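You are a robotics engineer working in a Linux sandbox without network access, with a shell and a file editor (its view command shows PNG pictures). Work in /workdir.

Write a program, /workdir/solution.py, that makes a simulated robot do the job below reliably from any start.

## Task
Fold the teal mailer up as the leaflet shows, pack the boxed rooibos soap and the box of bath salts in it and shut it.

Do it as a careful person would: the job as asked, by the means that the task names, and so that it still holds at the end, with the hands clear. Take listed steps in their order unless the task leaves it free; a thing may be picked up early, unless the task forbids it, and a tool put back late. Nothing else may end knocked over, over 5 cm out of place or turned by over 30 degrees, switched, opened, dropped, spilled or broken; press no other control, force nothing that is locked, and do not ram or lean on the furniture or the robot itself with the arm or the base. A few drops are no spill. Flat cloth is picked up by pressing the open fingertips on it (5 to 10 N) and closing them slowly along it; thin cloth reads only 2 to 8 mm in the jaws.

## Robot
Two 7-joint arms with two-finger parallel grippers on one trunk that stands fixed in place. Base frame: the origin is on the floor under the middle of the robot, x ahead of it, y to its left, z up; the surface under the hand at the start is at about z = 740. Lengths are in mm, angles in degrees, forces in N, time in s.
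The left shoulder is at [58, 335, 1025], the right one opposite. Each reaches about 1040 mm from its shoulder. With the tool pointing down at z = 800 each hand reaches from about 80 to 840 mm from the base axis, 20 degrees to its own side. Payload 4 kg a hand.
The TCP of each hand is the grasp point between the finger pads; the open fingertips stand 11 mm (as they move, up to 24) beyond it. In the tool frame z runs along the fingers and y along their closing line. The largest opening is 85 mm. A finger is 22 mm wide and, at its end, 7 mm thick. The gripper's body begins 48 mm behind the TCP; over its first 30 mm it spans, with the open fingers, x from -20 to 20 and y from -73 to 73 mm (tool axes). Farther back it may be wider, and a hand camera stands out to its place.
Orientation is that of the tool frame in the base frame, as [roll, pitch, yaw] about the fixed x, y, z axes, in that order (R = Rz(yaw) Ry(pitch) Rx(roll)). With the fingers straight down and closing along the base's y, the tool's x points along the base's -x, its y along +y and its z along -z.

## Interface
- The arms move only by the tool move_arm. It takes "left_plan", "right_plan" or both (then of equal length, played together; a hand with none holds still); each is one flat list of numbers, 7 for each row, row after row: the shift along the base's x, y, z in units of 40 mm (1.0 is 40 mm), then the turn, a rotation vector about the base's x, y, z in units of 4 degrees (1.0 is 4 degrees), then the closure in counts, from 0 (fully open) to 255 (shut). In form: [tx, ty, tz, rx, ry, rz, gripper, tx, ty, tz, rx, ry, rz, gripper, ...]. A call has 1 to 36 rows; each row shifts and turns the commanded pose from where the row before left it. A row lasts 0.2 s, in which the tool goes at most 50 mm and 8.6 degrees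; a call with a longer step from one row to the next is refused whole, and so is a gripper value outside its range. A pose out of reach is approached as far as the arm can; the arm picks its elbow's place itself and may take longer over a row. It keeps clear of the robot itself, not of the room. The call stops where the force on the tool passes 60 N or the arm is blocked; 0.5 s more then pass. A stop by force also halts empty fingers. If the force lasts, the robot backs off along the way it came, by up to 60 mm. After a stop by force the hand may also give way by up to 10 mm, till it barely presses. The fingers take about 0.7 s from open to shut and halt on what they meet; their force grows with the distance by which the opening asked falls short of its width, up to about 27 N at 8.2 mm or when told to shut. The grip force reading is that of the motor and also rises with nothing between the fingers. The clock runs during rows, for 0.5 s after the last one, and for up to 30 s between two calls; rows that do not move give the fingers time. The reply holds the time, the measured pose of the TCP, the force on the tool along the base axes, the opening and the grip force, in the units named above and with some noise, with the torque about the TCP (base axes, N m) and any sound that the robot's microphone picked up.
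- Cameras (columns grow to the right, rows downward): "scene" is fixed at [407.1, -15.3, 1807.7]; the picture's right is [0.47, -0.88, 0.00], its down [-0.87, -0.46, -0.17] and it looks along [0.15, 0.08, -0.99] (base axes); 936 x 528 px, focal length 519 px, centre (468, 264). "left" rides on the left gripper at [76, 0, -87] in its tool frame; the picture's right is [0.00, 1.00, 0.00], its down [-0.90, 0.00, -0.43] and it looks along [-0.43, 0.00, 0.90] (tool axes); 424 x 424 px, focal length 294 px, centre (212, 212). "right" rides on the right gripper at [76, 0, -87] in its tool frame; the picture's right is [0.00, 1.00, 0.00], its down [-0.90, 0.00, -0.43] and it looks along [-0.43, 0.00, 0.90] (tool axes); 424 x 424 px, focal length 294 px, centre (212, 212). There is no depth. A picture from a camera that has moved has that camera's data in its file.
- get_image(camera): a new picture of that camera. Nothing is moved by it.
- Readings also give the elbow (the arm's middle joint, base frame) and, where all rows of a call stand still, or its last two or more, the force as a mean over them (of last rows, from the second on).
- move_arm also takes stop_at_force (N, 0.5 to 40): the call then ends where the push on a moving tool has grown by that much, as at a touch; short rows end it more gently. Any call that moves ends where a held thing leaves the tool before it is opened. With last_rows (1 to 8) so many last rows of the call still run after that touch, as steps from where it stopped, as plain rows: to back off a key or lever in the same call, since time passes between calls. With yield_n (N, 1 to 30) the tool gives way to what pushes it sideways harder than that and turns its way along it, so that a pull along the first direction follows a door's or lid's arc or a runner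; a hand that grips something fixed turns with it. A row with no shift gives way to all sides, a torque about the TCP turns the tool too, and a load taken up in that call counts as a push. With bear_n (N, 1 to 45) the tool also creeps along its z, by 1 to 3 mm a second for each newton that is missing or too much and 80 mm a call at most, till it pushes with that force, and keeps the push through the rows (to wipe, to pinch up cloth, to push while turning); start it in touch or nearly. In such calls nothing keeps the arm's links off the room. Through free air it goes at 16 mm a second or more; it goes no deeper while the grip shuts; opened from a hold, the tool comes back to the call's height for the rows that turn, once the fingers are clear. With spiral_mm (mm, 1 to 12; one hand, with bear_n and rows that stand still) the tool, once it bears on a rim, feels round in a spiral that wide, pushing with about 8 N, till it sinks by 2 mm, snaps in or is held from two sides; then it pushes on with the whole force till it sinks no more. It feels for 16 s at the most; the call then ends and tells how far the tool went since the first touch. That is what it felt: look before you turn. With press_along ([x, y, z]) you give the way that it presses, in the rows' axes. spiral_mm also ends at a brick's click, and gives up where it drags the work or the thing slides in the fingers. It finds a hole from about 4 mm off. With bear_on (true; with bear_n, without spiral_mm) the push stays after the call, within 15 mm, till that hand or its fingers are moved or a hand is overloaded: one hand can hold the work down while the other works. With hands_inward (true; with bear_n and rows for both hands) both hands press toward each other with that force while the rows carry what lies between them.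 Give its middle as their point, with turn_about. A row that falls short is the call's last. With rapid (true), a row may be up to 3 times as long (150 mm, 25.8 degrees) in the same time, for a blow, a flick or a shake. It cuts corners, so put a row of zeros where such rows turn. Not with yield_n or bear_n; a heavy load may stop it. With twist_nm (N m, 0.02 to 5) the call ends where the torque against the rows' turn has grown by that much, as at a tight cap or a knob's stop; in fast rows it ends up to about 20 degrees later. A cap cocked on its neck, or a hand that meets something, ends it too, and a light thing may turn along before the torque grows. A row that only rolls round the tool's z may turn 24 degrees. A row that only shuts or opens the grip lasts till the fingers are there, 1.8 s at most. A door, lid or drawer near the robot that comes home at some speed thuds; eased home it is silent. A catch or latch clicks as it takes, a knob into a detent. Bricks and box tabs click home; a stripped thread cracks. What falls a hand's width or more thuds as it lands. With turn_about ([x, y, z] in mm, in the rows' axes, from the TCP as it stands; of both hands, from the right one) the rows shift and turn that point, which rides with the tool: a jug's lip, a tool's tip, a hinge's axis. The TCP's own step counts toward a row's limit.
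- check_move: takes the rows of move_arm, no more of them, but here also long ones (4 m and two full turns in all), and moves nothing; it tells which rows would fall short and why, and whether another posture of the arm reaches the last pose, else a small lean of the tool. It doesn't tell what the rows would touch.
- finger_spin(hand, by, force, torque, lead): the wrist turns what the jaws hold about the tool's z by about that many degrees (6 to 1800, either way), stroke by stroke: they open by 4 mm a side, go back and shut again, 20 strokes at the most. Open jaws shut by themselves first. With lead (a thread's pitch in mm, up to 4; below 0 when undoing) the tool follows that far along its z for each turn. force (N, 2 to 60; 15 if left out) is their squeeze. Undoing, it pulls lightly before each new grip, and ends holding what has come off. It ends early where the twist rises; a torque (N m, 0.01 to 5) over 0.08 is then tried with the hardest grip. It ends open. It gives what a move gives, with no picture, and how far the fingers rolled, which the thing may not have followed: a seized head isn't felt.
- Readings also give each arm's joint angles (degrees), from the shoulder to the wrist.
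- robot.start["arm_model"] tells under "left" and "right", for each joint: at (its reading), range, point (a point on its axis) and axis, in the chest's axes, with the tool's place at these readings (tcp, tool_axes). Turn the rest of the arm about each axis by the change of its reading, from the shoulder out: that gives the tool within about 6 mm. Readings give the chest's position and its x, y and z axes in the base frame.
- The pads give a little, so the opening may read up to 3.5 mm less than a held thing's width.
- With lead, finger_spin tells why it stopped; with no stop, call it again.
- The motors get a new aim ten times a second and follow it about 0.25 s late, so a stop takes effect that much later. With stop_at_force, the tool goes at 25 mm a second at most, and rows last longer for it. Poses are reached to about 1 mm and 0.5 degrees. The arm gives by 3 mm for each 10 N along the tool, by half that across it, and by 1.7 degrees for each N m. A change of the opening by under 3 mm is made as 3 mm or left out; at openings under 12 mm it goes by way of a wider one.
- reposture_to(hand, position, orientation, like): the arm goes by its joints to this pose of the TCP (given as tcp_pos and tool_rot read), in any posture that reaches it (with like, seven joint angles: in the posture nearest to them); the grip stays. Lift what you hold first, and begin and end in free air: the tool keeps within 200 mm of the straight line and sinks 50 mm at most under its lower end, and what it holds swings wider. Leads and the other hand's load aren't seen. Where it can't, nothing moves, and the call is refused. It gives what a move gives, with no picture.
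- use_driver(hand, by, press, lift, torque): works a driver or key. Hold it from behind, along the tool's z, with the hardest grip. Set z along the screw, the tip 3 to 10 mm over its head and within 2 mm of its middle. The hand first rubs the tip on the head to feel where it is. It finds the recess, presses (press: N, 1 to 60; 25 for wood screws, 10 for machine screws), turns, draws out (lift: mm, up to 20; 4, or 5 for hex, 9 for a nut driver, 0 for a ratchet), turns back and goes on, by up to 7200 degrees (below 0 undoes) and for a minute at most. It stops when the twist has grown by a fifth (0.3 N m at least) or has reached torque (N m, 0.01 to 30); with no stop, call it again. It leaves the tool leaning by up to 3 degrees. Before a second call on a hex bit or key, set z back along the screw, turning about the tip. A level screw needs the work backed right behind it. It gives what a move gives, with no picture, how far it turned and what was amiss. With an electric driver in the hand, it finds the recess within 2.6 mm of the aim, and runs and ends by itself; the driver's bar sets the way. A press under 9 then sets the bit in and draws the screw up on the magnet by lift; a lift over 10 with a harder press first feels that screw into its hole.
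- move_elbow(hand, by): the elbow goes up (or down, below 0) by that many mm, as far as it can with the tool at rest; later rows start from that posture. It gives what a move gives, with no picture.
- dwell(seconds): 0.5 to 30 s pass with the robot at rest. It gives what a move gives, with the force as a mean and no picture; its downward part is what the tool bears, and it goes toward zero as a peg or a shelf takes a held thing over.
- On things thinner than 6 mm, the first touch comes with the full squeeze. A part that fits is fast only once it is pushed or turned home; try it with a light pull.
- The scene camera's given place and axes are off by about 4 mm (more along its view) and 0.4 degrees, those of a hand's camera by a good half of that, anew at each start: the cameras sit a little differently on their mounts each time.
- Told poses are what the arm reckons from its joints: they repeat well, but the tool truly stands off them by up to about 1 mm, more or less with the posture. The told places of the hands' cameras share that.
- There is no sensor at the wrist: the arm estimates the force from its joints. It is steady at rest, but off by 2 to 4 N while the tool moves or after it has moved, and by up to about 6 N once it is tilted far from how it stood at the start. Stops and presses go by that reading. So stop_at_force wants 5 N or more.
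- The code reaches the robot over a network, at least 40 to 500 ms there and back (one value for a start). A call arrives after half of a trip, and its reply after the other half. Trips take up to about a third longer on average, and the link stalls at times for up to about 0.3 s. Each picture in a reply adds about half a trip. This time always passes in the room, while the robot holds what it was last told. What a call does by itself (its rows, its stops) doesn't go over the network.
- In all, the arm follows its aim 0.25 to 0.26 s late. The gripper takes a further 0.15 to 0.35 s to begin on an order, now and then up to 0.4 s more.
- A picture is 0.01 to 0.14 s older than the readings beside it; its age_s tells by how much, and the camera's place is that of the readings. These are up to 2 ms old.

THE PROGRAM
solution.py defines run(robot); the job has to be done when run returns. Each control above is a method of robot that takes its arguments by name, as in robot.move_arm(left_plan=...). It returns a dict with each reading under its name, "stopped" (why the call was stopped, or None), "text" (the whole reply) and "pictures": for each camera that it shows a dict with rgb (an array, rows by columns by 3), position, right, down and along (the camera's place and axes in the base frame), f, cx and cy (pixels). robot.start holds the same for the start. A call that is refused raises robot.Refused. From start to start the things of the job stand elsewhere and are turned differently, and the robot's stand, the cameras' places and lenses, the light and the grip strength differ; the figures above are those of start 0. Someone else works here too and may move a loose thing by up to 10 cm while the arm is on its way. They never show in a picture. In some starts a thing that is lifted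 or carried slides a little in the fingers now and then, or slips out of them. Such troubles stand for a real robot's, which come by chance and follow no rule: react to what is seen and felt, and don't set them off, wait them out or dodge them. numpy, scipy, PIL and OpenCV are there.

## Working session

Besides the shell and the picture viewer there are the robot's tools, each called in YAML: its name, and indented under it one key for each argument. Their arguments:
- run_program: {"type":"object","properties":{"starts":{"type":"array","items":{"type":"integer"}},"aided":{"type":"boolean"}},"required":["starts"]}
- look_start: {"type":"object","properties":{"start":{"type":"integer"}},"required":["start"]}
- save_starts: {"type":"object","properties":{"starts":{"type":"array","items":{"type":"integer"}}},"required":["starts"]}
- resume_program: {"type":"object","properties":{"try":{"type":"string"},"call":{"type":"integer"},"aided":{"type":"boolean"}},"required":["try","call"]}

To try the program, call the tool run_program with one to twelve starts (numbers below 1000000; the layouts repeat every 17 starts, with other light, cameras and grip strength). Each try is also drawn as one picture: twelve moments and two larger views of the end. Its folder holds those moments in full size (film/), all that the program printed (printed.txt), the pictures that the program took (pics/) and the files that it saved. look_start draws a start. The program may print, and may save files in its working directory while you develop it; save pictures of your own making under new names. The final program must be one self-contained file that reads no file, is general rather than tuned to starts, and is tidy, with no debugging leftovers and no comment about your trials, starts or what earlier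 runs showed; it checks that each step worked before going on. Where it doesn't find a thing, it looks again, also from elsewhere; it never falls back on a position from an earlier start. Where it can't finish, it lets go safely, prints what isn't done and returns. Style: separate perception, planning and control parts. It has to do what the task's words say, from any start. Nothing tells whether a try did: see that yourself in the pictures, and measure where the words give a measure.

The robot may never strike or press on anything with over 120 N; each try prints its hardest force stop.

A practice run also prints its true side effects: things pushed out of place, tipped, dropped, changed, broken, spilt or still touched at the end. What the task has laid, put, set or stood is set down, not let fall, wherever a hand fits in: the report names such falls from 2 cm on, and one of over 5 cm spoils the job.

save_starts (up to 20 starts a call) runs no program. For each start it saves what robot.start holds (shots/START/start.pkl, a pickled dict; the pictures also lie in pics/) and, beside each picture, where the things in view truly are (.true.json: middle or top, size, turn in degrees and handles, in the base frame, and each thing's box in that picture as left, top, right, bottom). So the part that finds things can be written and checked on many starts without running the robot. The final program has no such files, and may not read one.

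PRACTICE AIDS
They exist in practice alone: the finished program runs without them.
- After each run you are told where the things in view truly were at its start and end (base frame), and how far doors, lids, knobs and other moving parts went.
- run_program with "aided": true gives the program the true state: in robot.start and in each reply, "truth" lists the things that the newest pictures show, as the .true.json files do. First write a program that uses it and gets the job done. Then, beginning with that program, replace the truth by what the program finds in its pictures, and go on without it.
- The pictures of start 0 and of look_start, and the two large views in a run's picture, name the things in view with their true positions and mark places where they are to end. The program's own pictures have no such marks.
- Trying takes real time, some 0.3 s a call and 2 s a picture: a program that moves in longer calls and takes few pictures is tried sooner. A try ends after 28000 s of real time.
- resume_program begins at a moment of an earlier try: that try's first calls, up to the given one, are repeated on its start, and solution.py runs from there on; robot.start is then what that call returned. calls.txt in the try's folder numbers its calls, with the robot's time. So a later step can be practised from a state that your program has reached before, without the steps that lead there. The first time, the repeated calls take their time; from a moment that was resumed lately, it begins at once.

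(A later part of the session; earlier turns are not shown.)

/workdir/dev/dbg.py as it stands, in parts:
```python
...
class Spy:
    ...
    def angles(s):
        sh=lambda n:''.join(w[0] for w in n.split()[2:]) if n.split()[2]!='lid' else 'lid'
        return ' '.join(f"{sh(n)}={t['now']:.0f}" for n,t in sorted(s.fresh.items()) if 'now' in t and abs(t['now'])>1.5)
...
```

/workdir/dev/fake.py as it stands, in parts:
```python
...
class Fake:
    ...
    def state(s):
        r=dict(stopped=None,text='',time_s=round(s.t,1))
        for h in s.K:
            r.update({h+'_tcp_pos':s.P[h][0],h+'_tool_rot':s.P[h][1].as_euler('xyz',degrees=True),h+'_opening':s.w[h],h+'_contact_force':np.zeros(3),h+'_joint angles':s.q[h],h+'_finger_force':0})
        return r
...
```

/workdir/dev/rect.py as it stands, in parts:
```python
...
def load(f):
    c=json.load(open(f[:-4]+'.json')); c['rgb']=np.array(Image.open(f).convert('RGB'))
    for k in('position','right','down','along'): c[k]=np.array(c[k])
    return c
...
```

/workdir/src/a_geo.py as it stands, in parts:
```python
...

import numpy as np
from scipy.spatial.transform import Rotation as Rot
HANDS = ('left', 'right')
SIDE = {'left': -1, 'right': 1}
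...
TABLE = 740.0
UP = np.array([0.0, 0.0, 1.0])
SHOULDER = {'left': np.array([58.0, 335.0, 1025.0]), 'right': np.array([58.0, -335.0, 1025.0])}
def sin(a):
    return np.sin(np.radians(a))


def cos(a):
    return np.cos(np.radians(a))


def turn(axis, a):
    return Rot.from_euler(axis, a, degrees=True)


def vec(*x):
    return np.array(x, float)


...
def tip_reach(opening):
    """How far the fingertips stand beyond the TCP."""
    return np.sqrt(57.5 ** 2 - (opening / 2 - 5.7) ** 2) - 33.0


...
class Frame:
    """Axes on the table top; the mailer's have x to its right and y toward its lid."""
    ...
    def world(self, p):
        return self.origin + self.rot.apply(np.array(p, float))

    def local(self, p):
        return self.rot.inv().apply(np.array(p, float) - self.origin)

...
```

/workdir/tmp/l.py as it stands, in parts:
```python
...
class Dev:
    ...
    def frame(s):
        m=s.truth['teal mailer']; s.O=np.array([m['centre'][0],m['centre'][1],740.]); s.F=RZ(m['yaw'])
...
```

View /workdir/tmp/m.png

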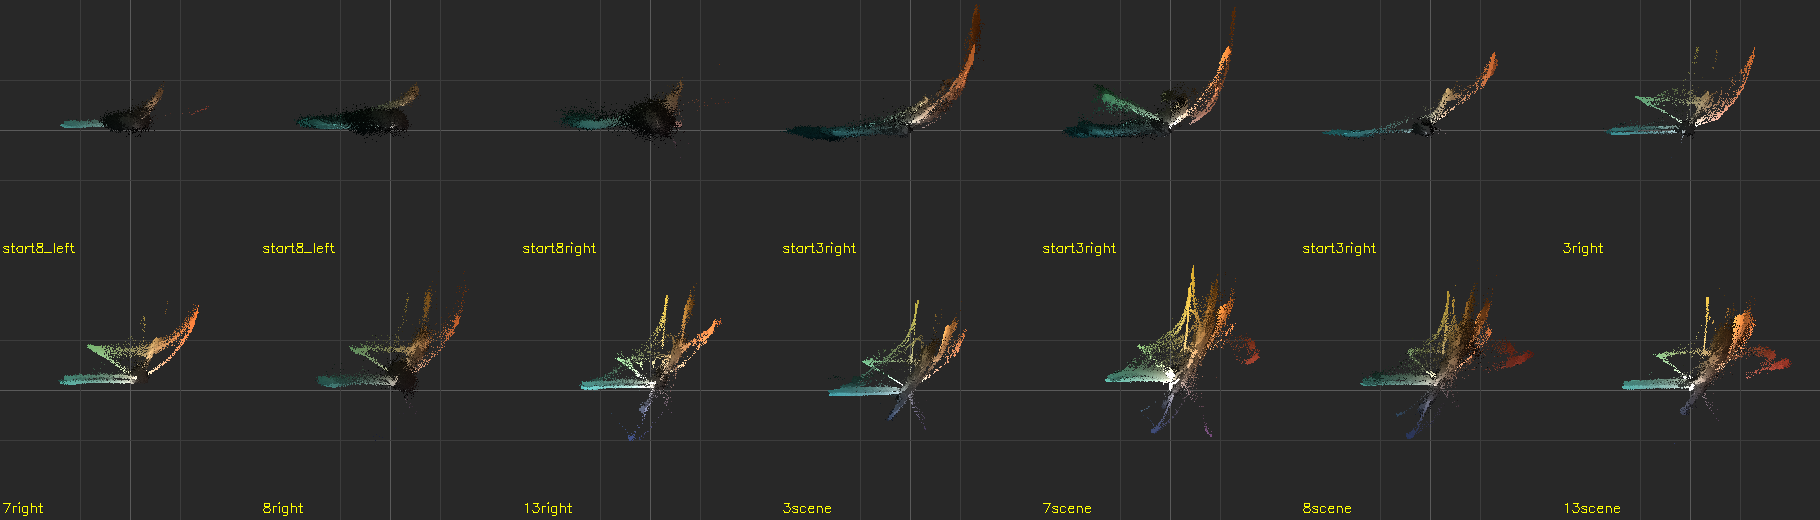

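```bash
cd /workdir && cat > src/b_see.py <<'E'


# ---------------------------------------------------------------- shapes

CARD = 3.0
BOARD = vec(130, 180, 8)
CARTONS = {'soap': ('orange', vec(82, 52, 19)), 'salts': ('green', vec(100, 46, 18))}


def dense(corners, step=5.0):
    """Points along the rim of a polygon."""
    corners = np.array(corners, float)
    return np.vstack([np.linspace(a, b, int(np.linalg.norm(b - a) / step) + 1, endpoint=False)
                      for a, b in zip(corners, np.roll(corners, -1, 0))])


def lay_out():
    """The blank's panels: their parent, the way out from the crease, the crease's distance and the rim."""
    def across(half):
        return half + [(-x, y) for x, y in half[::-1]]

    tuck = [(82.5, 236.6)] + [(60.5 + 22 * cos(a), 271 + 22 * sin(a)) for a in range(0, 91, 15)]
    notch = [(11 * cos(a), 11 * sin(a) - 121.5) for a in (0, 30, 60)]
    ear = [(95, 119.5), (123, 117.5), (149.5, 104), (149.5, 66), (146, 62), (95, 62)]
    wing = [(87.3, 124), (100, 128.5), (110, 136), (125, 153), (141, 177), (141, 211), (87.3, 229)]
    panels = {'floor': (None, (0, 1), 0, across([(98.2, -59), (98.2, 59)])),
              'front': ('floor', (0, -1), 59, across([(95, -59), (95, -121.5)] + notch)),
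              'back': ('floor', (0, 1), 59, across([(95, 59), (95, 122)])),
              'lid': ('back', (0, 1), 122, across([(87.3, 122), (87.3, 236.6)])),
              'tuck': ('lid', (0, 1), 236.6, across(tuck))}
    for side, s in SIDE.items():
        for name, parent, crease, rim in (
                ('front ear', 'front', 95, [(x, -y) for x, y in ear]), ('back ear', 'back', 95, ear), ('wing', 'lid', 87.3, wing),
                ('outer', 'floor', 98.2, [(98.2, -60), (161.3, -60), (161.3, 60), (98.2, 60)]),
                ('top', side + ' outer', 161.3, [(161.3, -57), (168, -57), (168, 57), (161.3, 57)]),
                ('inner', side + ' top', 168, [(168, -56.5), (229.5, -53), (229.5, 53), (168, 56.5)])):
            panels[f'{side} {name}'] = parent, (s, 0), crease, [(s * x, y) for x, y in rim]
    return {name: (parent, vec(*out, 0), crease, dense([(x, y, CARD / 2) for x, y in rim]))
            for name, (parent, out, crease, rim) in panels.items()}


PANELS = lay_out()


def mailer_faces(frame, folds, eye):
    """The rims of those faces of the mailer that are turned toward eye; folds gives the creases' angles."""
    placed, faces = {None: (frame.rot.as_matrix(), frame.origin)}, []
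    for name, (parent, out, crease, rim) in PANELS.items():
        rot, shift = placed[parent]
        if folds.get(name):
            pivot = out * crease + UP * CARD / 2
            step = Rot.from_rotvec(np.cross(out, UP) * np.radians(folds[name])).as_matrix()
            rot, shift = rot @ step, shift + rot @ (pivot - step @ pivot)
        placed[name] = rot, shift
        points, normal = rim @ rot.T + shift, rot[:, 2]
        faces.append(points + normal * np.sign(normal @ (eye - points[0])) * CARD / 2)
    return faces


def block_faces(frame, size, foot):
    """The rims of the top and the sides of a block that stands foot above the table."""
    ring = size[:2] / 2 * np.array([(1, 1), (-1, 1), (-1, -1), (1, -1)])
    low, high = (frame.world([(x, y, z) for x, y in ring]) for z in (foot, foot + size[2]))
    return [dense(high, 3)] + [dense([low[k - 1], low[k], high[k], high[k - 1]], 3) for k in range(4)]


# ---------------------------------------------------------------- perception

CELL = 4.0
GRID = np.stack(np.meshgrid(np.arange(100, 1100, CELL), np.arange(-650, 750, CELL), indexing='ij'), -1)


def disc(radius):
    return cv2.getStructuringElement(cv2.MORPH_ELLIPSE, (2 * int(radius) + 1,) * 2)


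def grown(mask, radius):
    return cv2.dilate(mask.astype(np.uint8), disc(radius)) > 0


def closed(mask, radius):
    return ~grown(~grown(mask, radius), radius)


def opened(mask, radius):
    return grown(~grown(~mask, radius), radius)


def robot_balls(state):
    """Balls (centre, radius) that cover both arms."""
    balls = []
    for hand in HANDS:
        tcp, elbow = np.array(state[hand + '_tcp_pos']), np.array(state[hand + '_elbow'])
        rot = Rot.from_euler('xyz', state[hand + '_tool_rot'], degrees=True)
        half, wrist = state[hand + '_opening'] / 2, tcp - rot.apply(310 * UP)
        parts = [((x, s * y, z), r) for s in (-1, 1) for x in (-5, 5)
                 for y, z, r in ((half + 4, tip_reach(2 * half) - 5, 10), (half + 5, 5, 11), (half + 8, -8, 14), (half * 0.8 + 16, -24, 20),
                                 (half * 0.5 + 30, -42, 24), (half * 0.2 + 42, -60, 24))]
        parts += [((0, 0, -66), 26), ((76, 0, -100), 30), ((40, 0, -115), 30), ((0, 0, -105), 42)]
        balls += [(tcp + rot.apply(p), r) for p, r in parts]
        for a, b, r in ((tcp - rot.apply(140 * UP), wrist, 58), (wrist, elbow, 78), (elbow, SHOULDER[hand], 90)):
            balls += [(p, r) for p in np.linspace(a, b, 12)]
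    return balls


class View:
    """A picture with its camera's place, sorted into colours; free marks what the robot doesn't hide."""

    def __init__(self, picture, state, error):
        self.told = np.array(picture['position'], float), np.array([picture[k] for k in ('right', 'down', 'along')], float)
        self.focal, self.centre = picture['f'], vec(picture['cx'], picture['cy']) - 0.5
        rgb = cv2.GaussianBlur(np.asarray(picture['rgb'], np.float32), (0, 0), 0.7)
        self.shape = rgb.shape[:2]
        self.correct(error)
        self.free = ~self.cover(robot_balls(state))
        log = np.log(rgb + 6)
        red, yellow = log[..., 0] - log[..., 1], log[..., 1] - log[..., 2]
        plain = (np.hypot(red, yellow) < 0.2) & (rgb[..., 1] > 70)
        if plain.mean() > 0.02:
            red, yellow = red - np.median(red[plain]), yellow - np.median(yellow[plain])
        self.colours = {'teal': (red < -0.3) & (yellow < 0.15) & (yellow > -0.3), 'green': (red < -0.18) & (yellow > 0.15),
                        'orange': (red > 0.36) & (yellow > 0.3), 'wood': (red > 0.08) & (red < 0.36) & (yellow > 0.17),
                        'pale': (np.hypot(red, yellow) < 0.12) & (rgb[..., 1] > 0.5 * np.percentile(rgb[..., 1], 90))}

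    def correct(self, error):
        """Take the camera to sit off its told place by error (mm and degrees, in its own axes)."""
        self.error = error
        self.eye = self.told[0] + error[:3] @ self.told[1]
        self.axes = Rot.from_rotvec(np.radians(error[3:])).as_matrix() @ self.told[1]

    def project(self, points):
        p = (points - self.eye) @ self.axes.T
        depth = np.maximum(p[..., 2], 10)
        return self.centre + self.focal * p[..., :2] / depth[..., None], depth

    def sample(self, image, pixels):
        return map_coordinates(image.astype(np.float32), [pixels[..., 1], pixels[..., 0]], order=1)

    def draw(self, faces):
        mask = np.zeros(self.shape, np.uint8)
        for face in faces:
            pixels, depth = self.project(face)
            if (depth > 10).sum() > 2:
                cv2.fillPoly(mask, [np.round(pixels[depth > 10] * 16).astype(np.int32)], 1, shift=4)
        return mask > 0

    def cover(self, balls):
        rims = []
        for centre, radius in balls:
            ray = centre - self.eye
            if np.linalg.norm(ray) > radius + 5:
                across = np.linalg.svd(ray[None])[2][1:]
                rims.append(centre + radius * np.array([(cos(a), sin(a)) for a in range(0, 360, 20)]) @ across)
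        return self.draw(rims)

    def from_above(self, image, height):
        """An image as it lies on the grid at a height over the table, zero where the robot hides it."""
        pixels, depth = self.project(np.dstack([GRID, np.full(GRID.shape[:2], TABLE + height)]))
        return self.sample(image * self.free, pixels) * (depth > 10)


def search(evidence, faces, yaws, band=4):
    """Where a flat shape best covers the positive evidence on the grid, with negative evidence round it.
    Returns its frame and the share of it that is borne out."""
    reach = int(max(np.linalg.norm(f[:, :2], axis=1).max() for f in faces) / CELL) + band + 1
    evidence = cv2.copyMakeBorder(np.clip(evidence, -1, 1).astype(np.float32), *[reach] * 4, cv2.BORDER_CONSTANT, value=0)
    best = -np.inf, None
    for yaw in yaws:
        shape = np.zeros((2 * reach + 1,) * 2, np.uint8)
        for face in faces:
            cv2.fillPoly(shape, [np.round((turn('z', yaw).apply(face)[:, 1::-1] / CELL + reach) * 16).astype(np.int32)], 1, shift=4)
        around = grown(shape, band) & (shape == 0)
        scores = cv2.matchTemplate(evidence, (0.5 * shape / shape.sum() - 0.5 * around / around.sum()).astype(np.float32), cv2.TM_CCORR)
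        at = np.unravel_index(scores.argmax(), scores.shape)
        if scores[at] > best[0]:
            best = scores[at], Frame(*GRID[at], yaw)
    return best[1], best[0]


def align(views, masks, shape, spread, scales=(8, 3, 1.2)):
    """Fit a shape's outline to the rims of masks. shape(x, view) gives its faces for the unknowns x, which are
    near zero within spread. Returns x and the share of the visible outline that then lies on the rims."""
    fields = [distance_transform_edt(~m) - distance_transform_edt(m) + m - 0.5 for m in masks]
    x = np.zeros(len(spread))

    def outline(view):
        faces = shape(x, view)
        pixels, depth = view.project(np.vstack(faces))
        slit = max(1, 2.5 * view.focal / np.median(depth))
        rim = grown(~closed(view.draw(faces), slit), 2) & ~grown(~view.free, 2)
        rim[:4] = rim[-4:] = rim[:, :4] = rim[:, -4:] = False
        return (view.sample(rim, pixels) > 0.5) & (depth > 40)

    def gaps(x):
        found = []
        for view, field, keep in zip(views, fields, kept):
            pixels, depth = view.project(np.vstack(shape(x, view))[keep])
            pixels = np.clip(pixels, 0, np.array(view.shape[::-1]) - 1)
            found.append(view.sample(field, pixels) / np.maximum(view.focal / depth, 1))
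        return np.concatenate(found)

    for scale in scales:
        kept = [outline(view) for view in views]
        if sum(map(np.sum, kept)) < 25:
            return x, 0.0
        for _ in range(5):
            gap = gaps(x)
            slope = np.array([(gaps(x + d) - gaps(x - d)) / (2 * d.sum()) for d in np.diag(np.minimum(spread, 1) * 0.3)]).T
            weight = 1 / (1 + (gap / scale) ** 2) ** 2 / (4 * scale)
            x = x - np.linalg.solve((slope.T * weight) @ slope + np.diag(1 / spread ** 2), slope.T @ (weight * gap) + x / spread ** 2)
    return x, np.mean(abs(gaps(x)) < 2.5)
E
sed -i 's/^import numpy as np$/import cv2\nimport numpy as np\nfrom scipy.ndimage import distance_transform_edt, map_coordinates/' src/a_geo.py
cat > dev/pv.py <<'E'
import sys,json,pickle,glob,time
exec(open('/workdir/src/a_geo.py').read()); exec(open('/workdir/src/b_see.py').read())
from PIL import Image
np.set_printoptions(precision=1,suppress=True,linewidth=200)
def shot(k):
    s=pickle.load(open(f'/workdir/shots/{k}/start.pkl','rb')); T={}
    for c in('scene','left','right'):
        for t in json.load(open(f'/workdir/shots/{k}/pics/000_{c}.true.json'))['things']: T[t['name']]=t
    return s,T
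def paint(v,rgb,faces=None,s=1):
    im=rgb.astype(float)*0.6
    for c,col in(('teal',(0,110,110)),('green',(0,160,0)),('orange',(160,0,0)),('wood',(90,90,0)),('pale',(30,30,70))): im[v.colours[c]]+=col
    im[~v.free]=rgb[~v.free]*0.7+(50,0,50)
    im=cv2.resize(np.clip(im,0,255).astype(np.uint8),None,fx=s,fy=s,interpolation=cv2.INTER_AREA if s<1 else cv2.INTER_LINEAR)
    for f in faces or []: cv2.polylines(im,[np.round(((v.project(f)[0]+.5)*s-.5)*16).astype(np.int32)],True,(255,255,0),1,cv2.LINE_AA,4)
    return im
def sheet(rows,f='/workdir/tmp/m.png'):
    R=[]
    for r in rows:
        h=max(i.shape[0] for i in r); R.append(np.hstack([np.pad(i,((0,h-i.shape[0]),(0,2),(0,0))) for i in r]))
    w=max(r.shape[1] for r in R); Image.fromarray(np.vstack([np.pad(r,((0,2),(0,w-r.shape[1]),(0,0))) for r in R])).save(f)
E
cat > tmp/t1.py <<'E'
exec(open('/workdir/dev/pv.py').read())
rows=[]
for k in (3,6,7,8):
    s,T=shot(k); m=T['teal mailer']; F=Frame(*m['centre'][:2],m['yaw']); r=[]
    for c,p in s['pictures'].items():
        t=time.time(); v=View(p,s,np.zeros(6)); t=time.time()-t
        r.append(paint(v,p['rgb'],mailer_faces(F,{},v.eye),0.8 if c=='scene' else 1))
    rows.append(r)
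print(t); sheet(rows)
E
python3 tmp/t1.py
```

```text
0.017578840255737305
```

View /workdir/tmp/m.png

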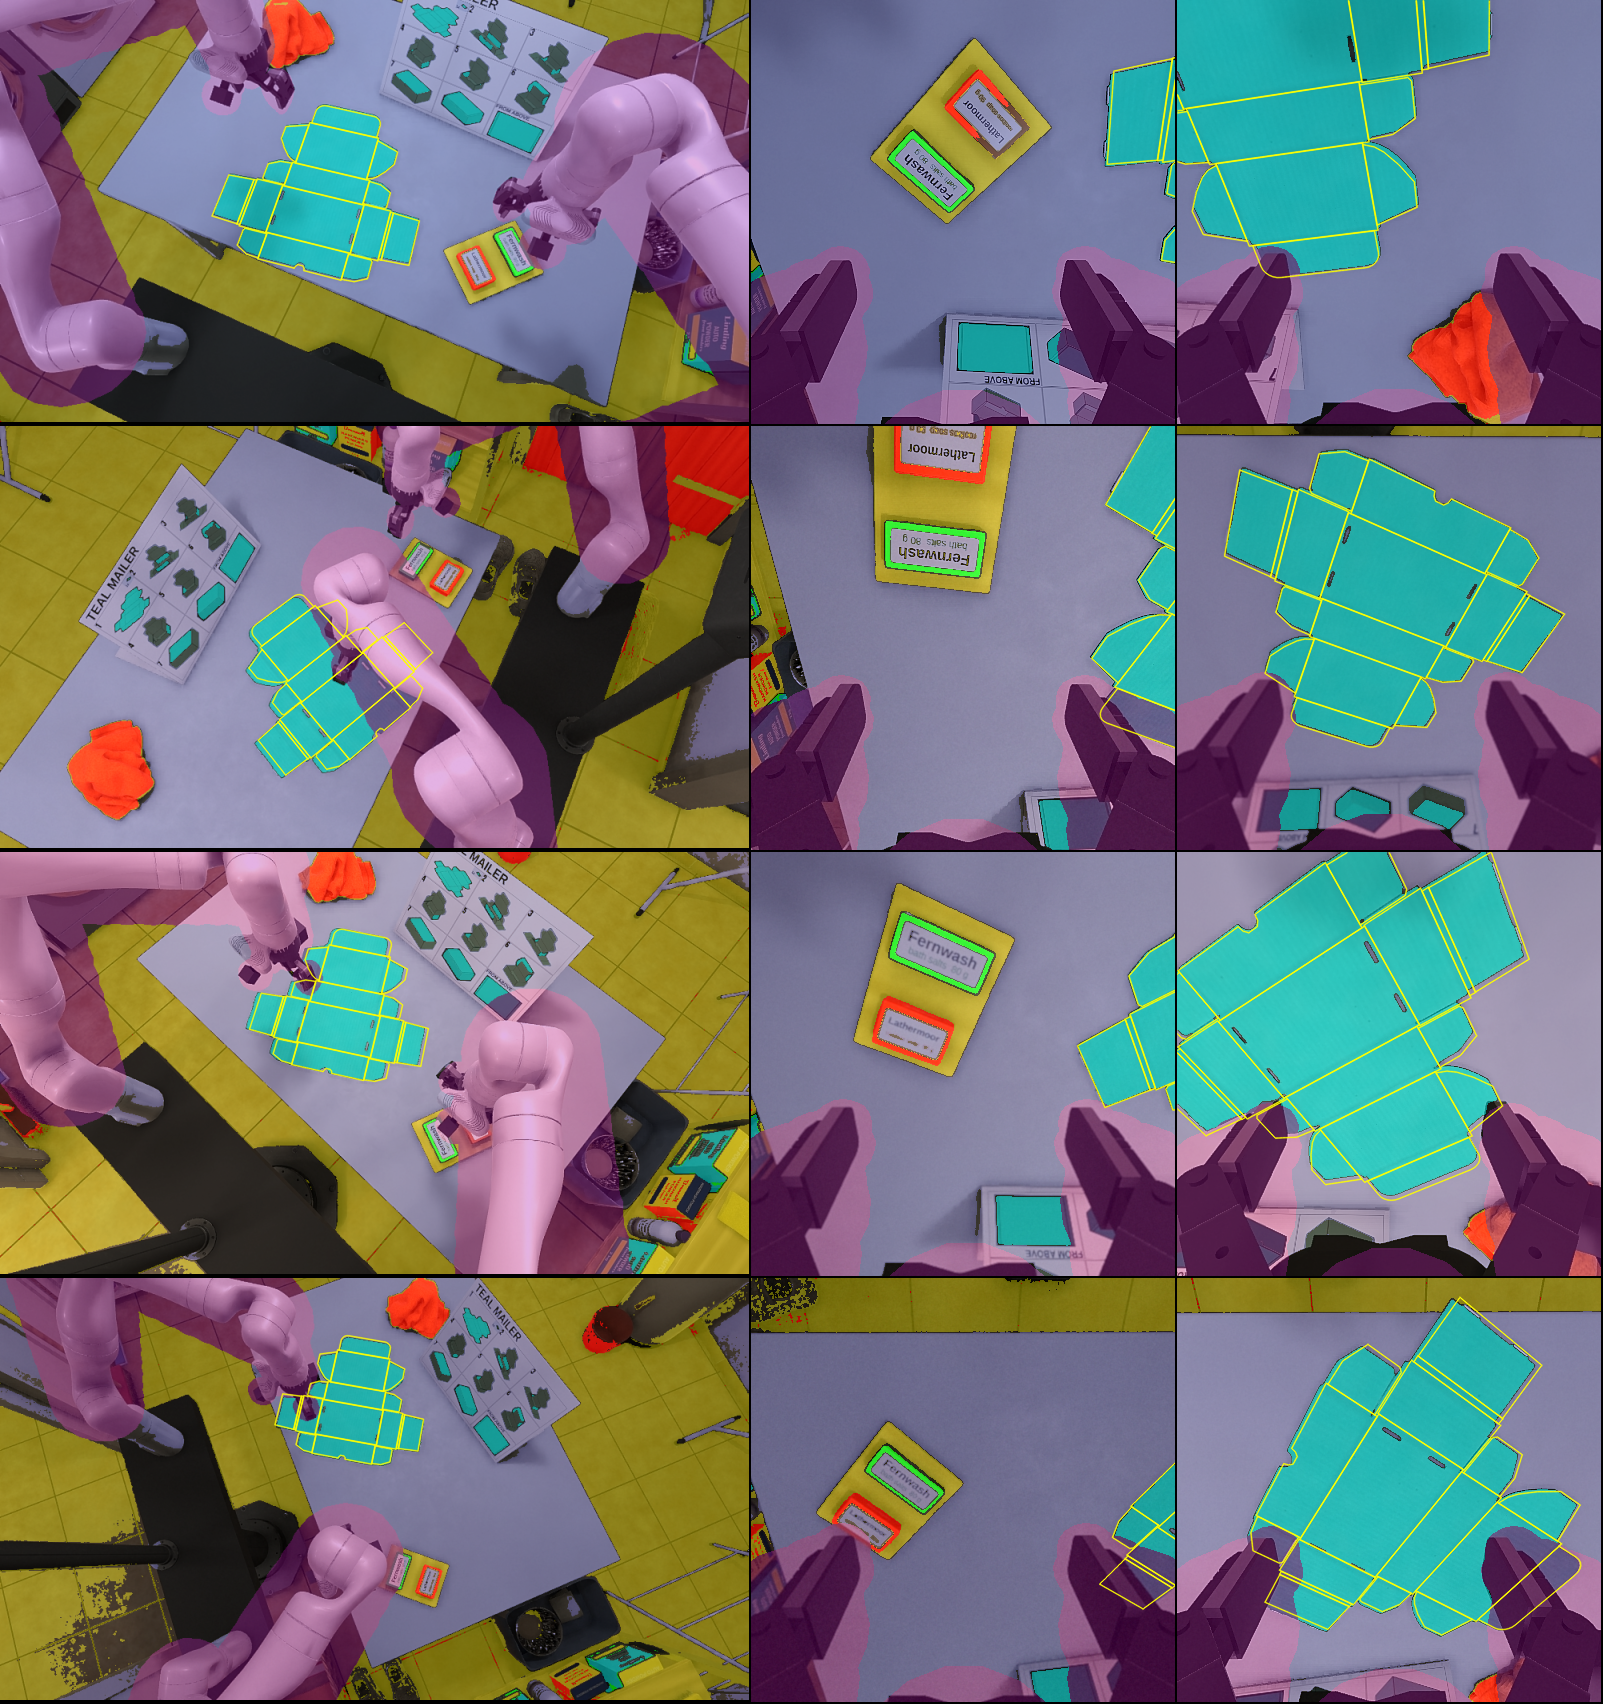

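```bash
cd /workdir && python3 - <<'E'
s=open('src/b_see.py').read()
a=s.index("        log = np.log(rgb + 6)"); b=s.index("    def correct(")
s=s[:a]+'''        plain = (np.ptp(rgb, axis=2) < 0.25 * rgb[..., 1]) & (rgb[..., 1] > 70)
        if plain.mean() > 0.02:
            white = np.median(rgb[plain] / rgb[plain][:, 1:2], axis=0)
            rgb = rgb / white
        hue, depth, value = cv2.split(cv2.cvtColor(rgb + 6, cv2.COLOR_RGB2HSV))
        self.colours = {name: (hue > low) & (hue < high) & (depth > least) for name, (low, high, least) in HUES.items()}
        self.colours['pale'] = (depth < 0.14) & (value > 0.5 * np.percentile(value, 90))

'''+s[b:]
s=s.replace("CELL = 4.0\n","HUES = {'teal': (158, 205, 0.27), 'green': (85, 158, 0.2), 'orange': (5, 27, 0.27), 'wood': (27, 50, 0.2)}\nCELL = 4.0\n")
s+='''

def moved(frame, x):
    return Frame(*frame.world((x[0], x[1], 0))[:2], frame.yaw + x[2])


def votes(views, wanted, height, against=None):
    """The views' evidence on the grid: positive where they show a wanted colour, negative where they show another."""
    total = 0
    for view in views:
        yes = np.any([view.colours[c] for c in wanted], 0)
        no = ~yes if against is None else np.any([view.colours[c] for c in against], 0)
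        total = total + view.from_above(yes * 1.0 - no, height)
    return total


def find_blank(views):
    flat = [rim for *_, rim in PANELS.values()]
    frame, score = search(votes(views, ['teal'], CARD), flat, range(-180, 180, 3))
    return frame, score


def fit_mailer(views, frame, folds, spread=(20, 20, 6)):
    x, share = align(views, [closed(v.colours['teal'], 1) for v in views],
                     lambda x, view: mailer_faces(moved(frame, x), folds, view.eye), np.array(spread, float))
    return moved(frame, x), share


def find_board(views):
    evidence = votes(views, ['wood', 'orange', 'green'], BOARD[2], ['pale', 'teal'])
    return search(evidence, block_faces(Frame(0, 0, 0), BOARD, 0)[:1], range(0, 180, 4))


def table_edge(views):
    """How far ahead the table top begins."""
    top = np.clip(votes(views, ['pale', 'teal'], 0), -1, 1)[:, abs(GRID[0, :, 1] - 100) < 400].sum(1)
    return GRID[np.argmax(np.cumsum(-top[:150])), 0, 0]
'''
open('src/b_see.py','w').write(s)
E
cat > tmp/t2.py <<'E'
exec(open('/workdir/dev/pv.py').read())
EDGE={0:405,1:345,2:395,3:300,4:295,5:410,6:300,7:295,8:400,9:305,10:300,11:345,12:350,13:350,14:400,15:300,16:395}
for k in range(17):
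    s,T=shot(k); m=T['teal mailer']; F=Frame(*m['centre'][:2],m['yaw']); t=time.time()
    V={c:View(p,s,np.zeros(6)) for c,p in s['pictures'].items()}; vs=list(V.values())
    f,sc=find_blank(vs); g,sh=fit_mailer([V['left'],V['right']],f,{}); h,sh2=fit_mailer([V['scene']],f,{})
    b,sb=find_board(vs); B=T['toiletries board']
    e=lambda f:f"{F.local(f.origin)[:2]} {(f.yaw-F.yaw+180)%360-180:.1f}"
    print(k,'coarse',e(f),'%.2f'%sc,'hand',e(g),'%.2f'%sh,'scene',e(h),'%.2f'%sh2,'board',b.origin[:2]-B['centre'][:2],round((b.yaw-B['yaw']+90)%180-90),'%.2f'%sb,'edge',table_edge(vs)-EDGE[k],'%.1fs'%(time.time()-t))
E
python3 tmp/t2.py
```

```text
0 coarse [ 1.3 -0.5] -1.0 0.93 hand [-0.3 -0.8] -0.7 0.97 scene [1.4 3.9] -0.4 1.00 board [ 0. -1.] -2 0.71 edge -5.0 0.6s
1 coarse [ 3.8 -1.6] 2.0 0.92 hand [ 1.  -1.2] 0.4 0.89 scene [-2.3 -4.3] 0.6 1.00 board [ 0. -3.] 0 0.65 edge -1.0 0.6s
2 coarse [-1.  -4.9] 0.0 0.91 hand [-0.4  1.7] -0.0 1.00 scene [ 0.6 -8.3] -0.4 1.00 board [ 0. -3.] 1 0.63 edge -3.0 0.6s
3 coarse [3.4 2.6] 1.0 0.93 hand [ 1.1 -1.4] 1.0 0.96 scene [-0.   4.4] 0.1 1.00 board [ 2. -1.] -1 0.70 edge 0.0 0.6s
4 coarse [-2.9 -6.6] 1.0 0.89 hand [0.9 1. ] -0.4 0.93 scene [-10.4 -10.6] -0.0 1.00 board [-3.  0.] 1 0.60 edge -3.0 0.6s
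5 coarse [7.4 5.8] 1.0 0.88 hand [0. 1.] -0.6 0.57 scene [6.5 9. ] -0.4 1.00 board [2. 1.] -1 0.64 edge -2.0 0.5s
6 coarse [-4.5  0.3] -1.0 0.88 hand [ 0.4 -0.5] -0.9 0.93 scene [-11.2  -1.3] -0.3 1.00 board [-1.  3.] -4 0.67 edge 0.0 0.6s
7 coarse [-5.  -0.6] 0.0 0.91 hand [ 0.6 -1.8] 0.3 0.59 scene [-9.7  0.3] 0.1 1.00 board [-4. -2.] 1 0.65 edge -3.0 0.6s
8 coarse [ 3.6 -3.6] 0.0 0.95 hand [ 4.2 -2.6] 0.7 0.97 scene [ 2.5 -3.4] 0.1 1.00 board [-2.  0.] 0 0.72 edge 0.0 0.6s
9 coarse [-7.5  4. ] -1.0 0.86 hand [ 3.1 -2.8] 0.7 0.81 scene [-7.4  6.9] 0.1 1.00 board [5. 2.] -3 0.58 edge 3.0 0.6s
10 coarse [0.4 3.1] 1.0 0.89 hand [2.1 2.3] -0.1 0.90 scene [-1.   4.6] -0.1 1.00 board [ 1. -3.] -1 0.70 edge 0.0 0.6s
11 coarse [-2.6 -4.7] 0.0 0.90 hand [-0.5  3.7] 0.0 0.99 scene [-1.8 -7.6] 0.9 1.00 board [1. 3.] 0 0.69 edge -1.0 0.6s
12 coarse [-0.5 -0.9] -1.0 0.94 hand [ 2.2 -3.4] -0.4 0.86 scene [-0.8  1.1] -0.4 0.99 board [-1. -2.] 1 0.68 edge -2.0 0.6s
13 coarse [3.4 2.2] 0.0 0.91 hand [ 1.6 -1.7] 0.5 0.91 scene [5.1 6.4] -0.1 0.98 board [ 2. -1.] -2 0.66 edge -2.0 0.6s
14 coarse [ 0.4 -0.9] 2.0 0.87 hand [ 0.4 -2.4] 0.1 0.88 scene [-4.6 -4.1] 0.3 1.00 board [ 2. -4.] 0 0.67 edge -4.0 0.6s
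15 coarse [ 5.  -0.5] 0.0 0.91 hand [-1.4  0.1] -0.4 0.83 scene [9.4 1.5] 0.1 0.99 board [-3. -3.] 1 0.60 edge 0.0 0.6s
16 coarse [ 2.3 -2.2] 0.0 0.95 hand [0.3 1.6] -0.3 0.91 scene [ 0.2 -2.7] -0.2 1.00 board [ 1. -3.] -1 0.66 edge 5.0 0.5s
```

```bash
cd /workdir && mkdir -p old && cp -r src old/src_053 && cp dev/dbg.py dev/e9.py dev/fake.py old/ && cat dev/fake.py && sed -n 1,60p dev/kin.py
```

```text
"""usage: fake.py start cx cy [yaw] : runs solution.py on a kinematic stand-in and reports reach and joint margins"""
import sys,pickle,json,numpy as np
from scipy.spatial.transform import Rotation as Rot
exec(open('/workdir/dev/kin.py').read())
class Fake:
    class Refused(Exception): pass
    def __init__(s,k):
        s.start=pickle.load(open(f'/workdir/shots/{k}/start.pkl','rb')); s.K={h:Kin(s.start,h) for h in('left','right')}
        s.q={h:np.array(s.start[h+'_joint angles']) for h in s.K}; s.t=0; s.w={h:85 for h in s.K}
        s.P={h:(np.array(s.start[h+'_tcp_pos']),Rot.from_euler('xyz',s.start[h+'_tool_rot'],degrees=True)) for h in s.K}
    def state(s):
        r=dict(stopped=None,text='',time_s=round(s.t,1))
        for h in s.K:
            r.update({h+'_tcp_pos':s.P[h][0],h+'_tool_rot':s.P[h][1].as_euler('xyz',degrees=True),h+'_opening':s.w[h],h+'_contact_force':np.zeros(3),h+'_joint angles':s.q[h],h+'_finger_force':0})
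        return r
    def move_arm(s,**k):
        import traceback
        n=0
        for h in s.K:
            if h+'_plan' not in k: continue
            rows=np.array(k[h+'_plan']).reshape(-1,7); n=len(rows); worst=0; marg=np.full(7,999.)
            for r in rows:
                assert np.linalg.norm(r[:3])*40<=50.01 and np.linalg.norm(r[3:6])*4<=24
                s.P[h]=(s.P[h][0]+r[:3]*40,Rot.from_rotvec(np.radians(r[3:6]*4))*s.P[h][1]); s.w[h]=(255-r[6])/3
                if np.abs(r[:6]).max()>0:
                    s.q[h],e,_=s.K[h].ik(*s.P[h],s.q[h],it=20,null=0.05); worst=max(worst,e)
                marg=np.minimum(marg,np.minimum(s.q[h]-s.K[h].lim[:,0],s.K[h].lim[:,1]-s.q[h]))
            import os
            if worst>1 or marg.min()<12 or any(f.name in os.environ.get('V','').split() for f in traceback.extract_stack()):
                fr=[f for f in traceback.extract_stack() if f.name not in('move','move_arm')][-1]
                print(f'  !! {fr.name}:{fr.lineno} {h} short {worst:.0f} margin J{marg.argmin()+1}={marg.min():.0f}',np.round(s.q[h]).astype(int))
        s.t+=n*0.2+0.8
        return s.state()
    def reposture_to(s,hand,position,orientation,like):
        s.P[hand]=(np.array(position),Rot.from_euler('xyz',orientation,degrees=True)); s.q[hand],e,_=s.K[hand].ik(*s.P[hand],like); print('  reposture',hand,np.round(s.q[hand]),round(e)); return s.state()
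    def move_elbow(s,hand,by):
        K=s.K[hand]; q=s.q[hand]
        for i in range(150):
            x,Q,P,A=K.fk(q); J=np.vstack([np.cross(A,x-P).T/300,A.T]); n=np.linalg.svd(J)[2][-1]
            g=(K.fk(q+n)[2][3,2]-K.fk(q-n)[2][3,2])
            if abs(g)<0.1: break
            q=K.ik(*s.P[hand],q+2*n*np.sign(g),it=3)[0]
        s.q[hand]=q; return dict(s.state(),**{hand+'_elbow':np.round(K.fk(q)[2][3])})
    def dwell(s,seconds): s.t+=seconds; return s.state()
    def get_image(s,camera): return dict(pictures={camera:None})
if __name__=='__main__':
    g={}; exec(open('/workdir/solution.py').read(),g); R=Fake(int(sys.argv[1])); a=list(map(float,sys.argv[2:]))
    g['say']=lambda *a,**k:None; g['peek']=lambda *a,**k:None; g["FAKE"]=a; g["RESUME"]=None
    g['run'](R); print('time',R.t)
class Kin:
    def __init__(s,start,hand):
        m=start['arm_model'][hand]
        s.at=np.array(m['at']); s.lim=np.array(m['range']); s.pt=np.array(m['point']); s.ax=np.array(m['axis']); s.ax/=np.linalg.norm(s.ax,axis=1)[:,None]
        s.tcp=np.array(m['tcp']); s.R0=Rot.from_matrix(np.array(m['tool_axes']).T).as_matrix(); s.c=np.array(start['chest position'])
    def fk(s,q):
        R=np.eye(3); t=np.zeros(3); P=[];A=[]
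        for i in range(7):
            a=s.ax[i]; P.append(R@s.pt[i]+t); A.append(R@a)
            th=np.radians(q[i]-s.at[i]); K=np.array([[0,-a[2],a[1]],[a[2],0,-a[0]],[-a[1],a[0],0]])
            Q=np.eye(3)+np.sin(th)*K+(1-np.cos(th))*K@K
            t=t+R@(s.pt[i]-Q@s.pt[i]); R=R@Q
        return R@s.tcp+t+s.c,R@s.R0,np.array(P)+s.c,np.array(A)
    def ik(s,p,R,q0,it=60,null=0.0):
        q=np.array(q0,float); R=R.as_matrix(); mid=s.lim.mean(1); half=(s.lim[:,1]-s.lim[:,0])/2
        for k in range(it):
            x,Q,P,A=s.fk(q); e=np.r_[(p-x)/300,Rot.from_matrix(R@Q.T).as_rotvec()]
            J=np.vstack([np.cross(A,x-P).T/300,A.T])
            Ji=J.T@np.linalg.inv(J@J.T+1e-4*np.eye(6)); dq=Ji@e
            if null and k<it-8:
                u=(q-mid)/half; dq+=(np.eye(7)-Ji@J)@(-null*np.sign(u)*np.abs(u)**7-null*np.radians(q-np.array([-20,35,-48,85,25,70,0]))*[.3,1,1,0,.3,0,0])
            m=np.abs(dq).max()
            if m>0.3: dq*=0.3/m
            q=np.clip(q+np.degrees(dq),s.lim[:,0],s.lim[:,1])
            if m<1e-4: break
        x,Q,P,A=s.fk(q)
        return q,np.linalg.norm(p-x)+300*Rot.from_matrix(R@Q.T).magnitude(),P[3]
```

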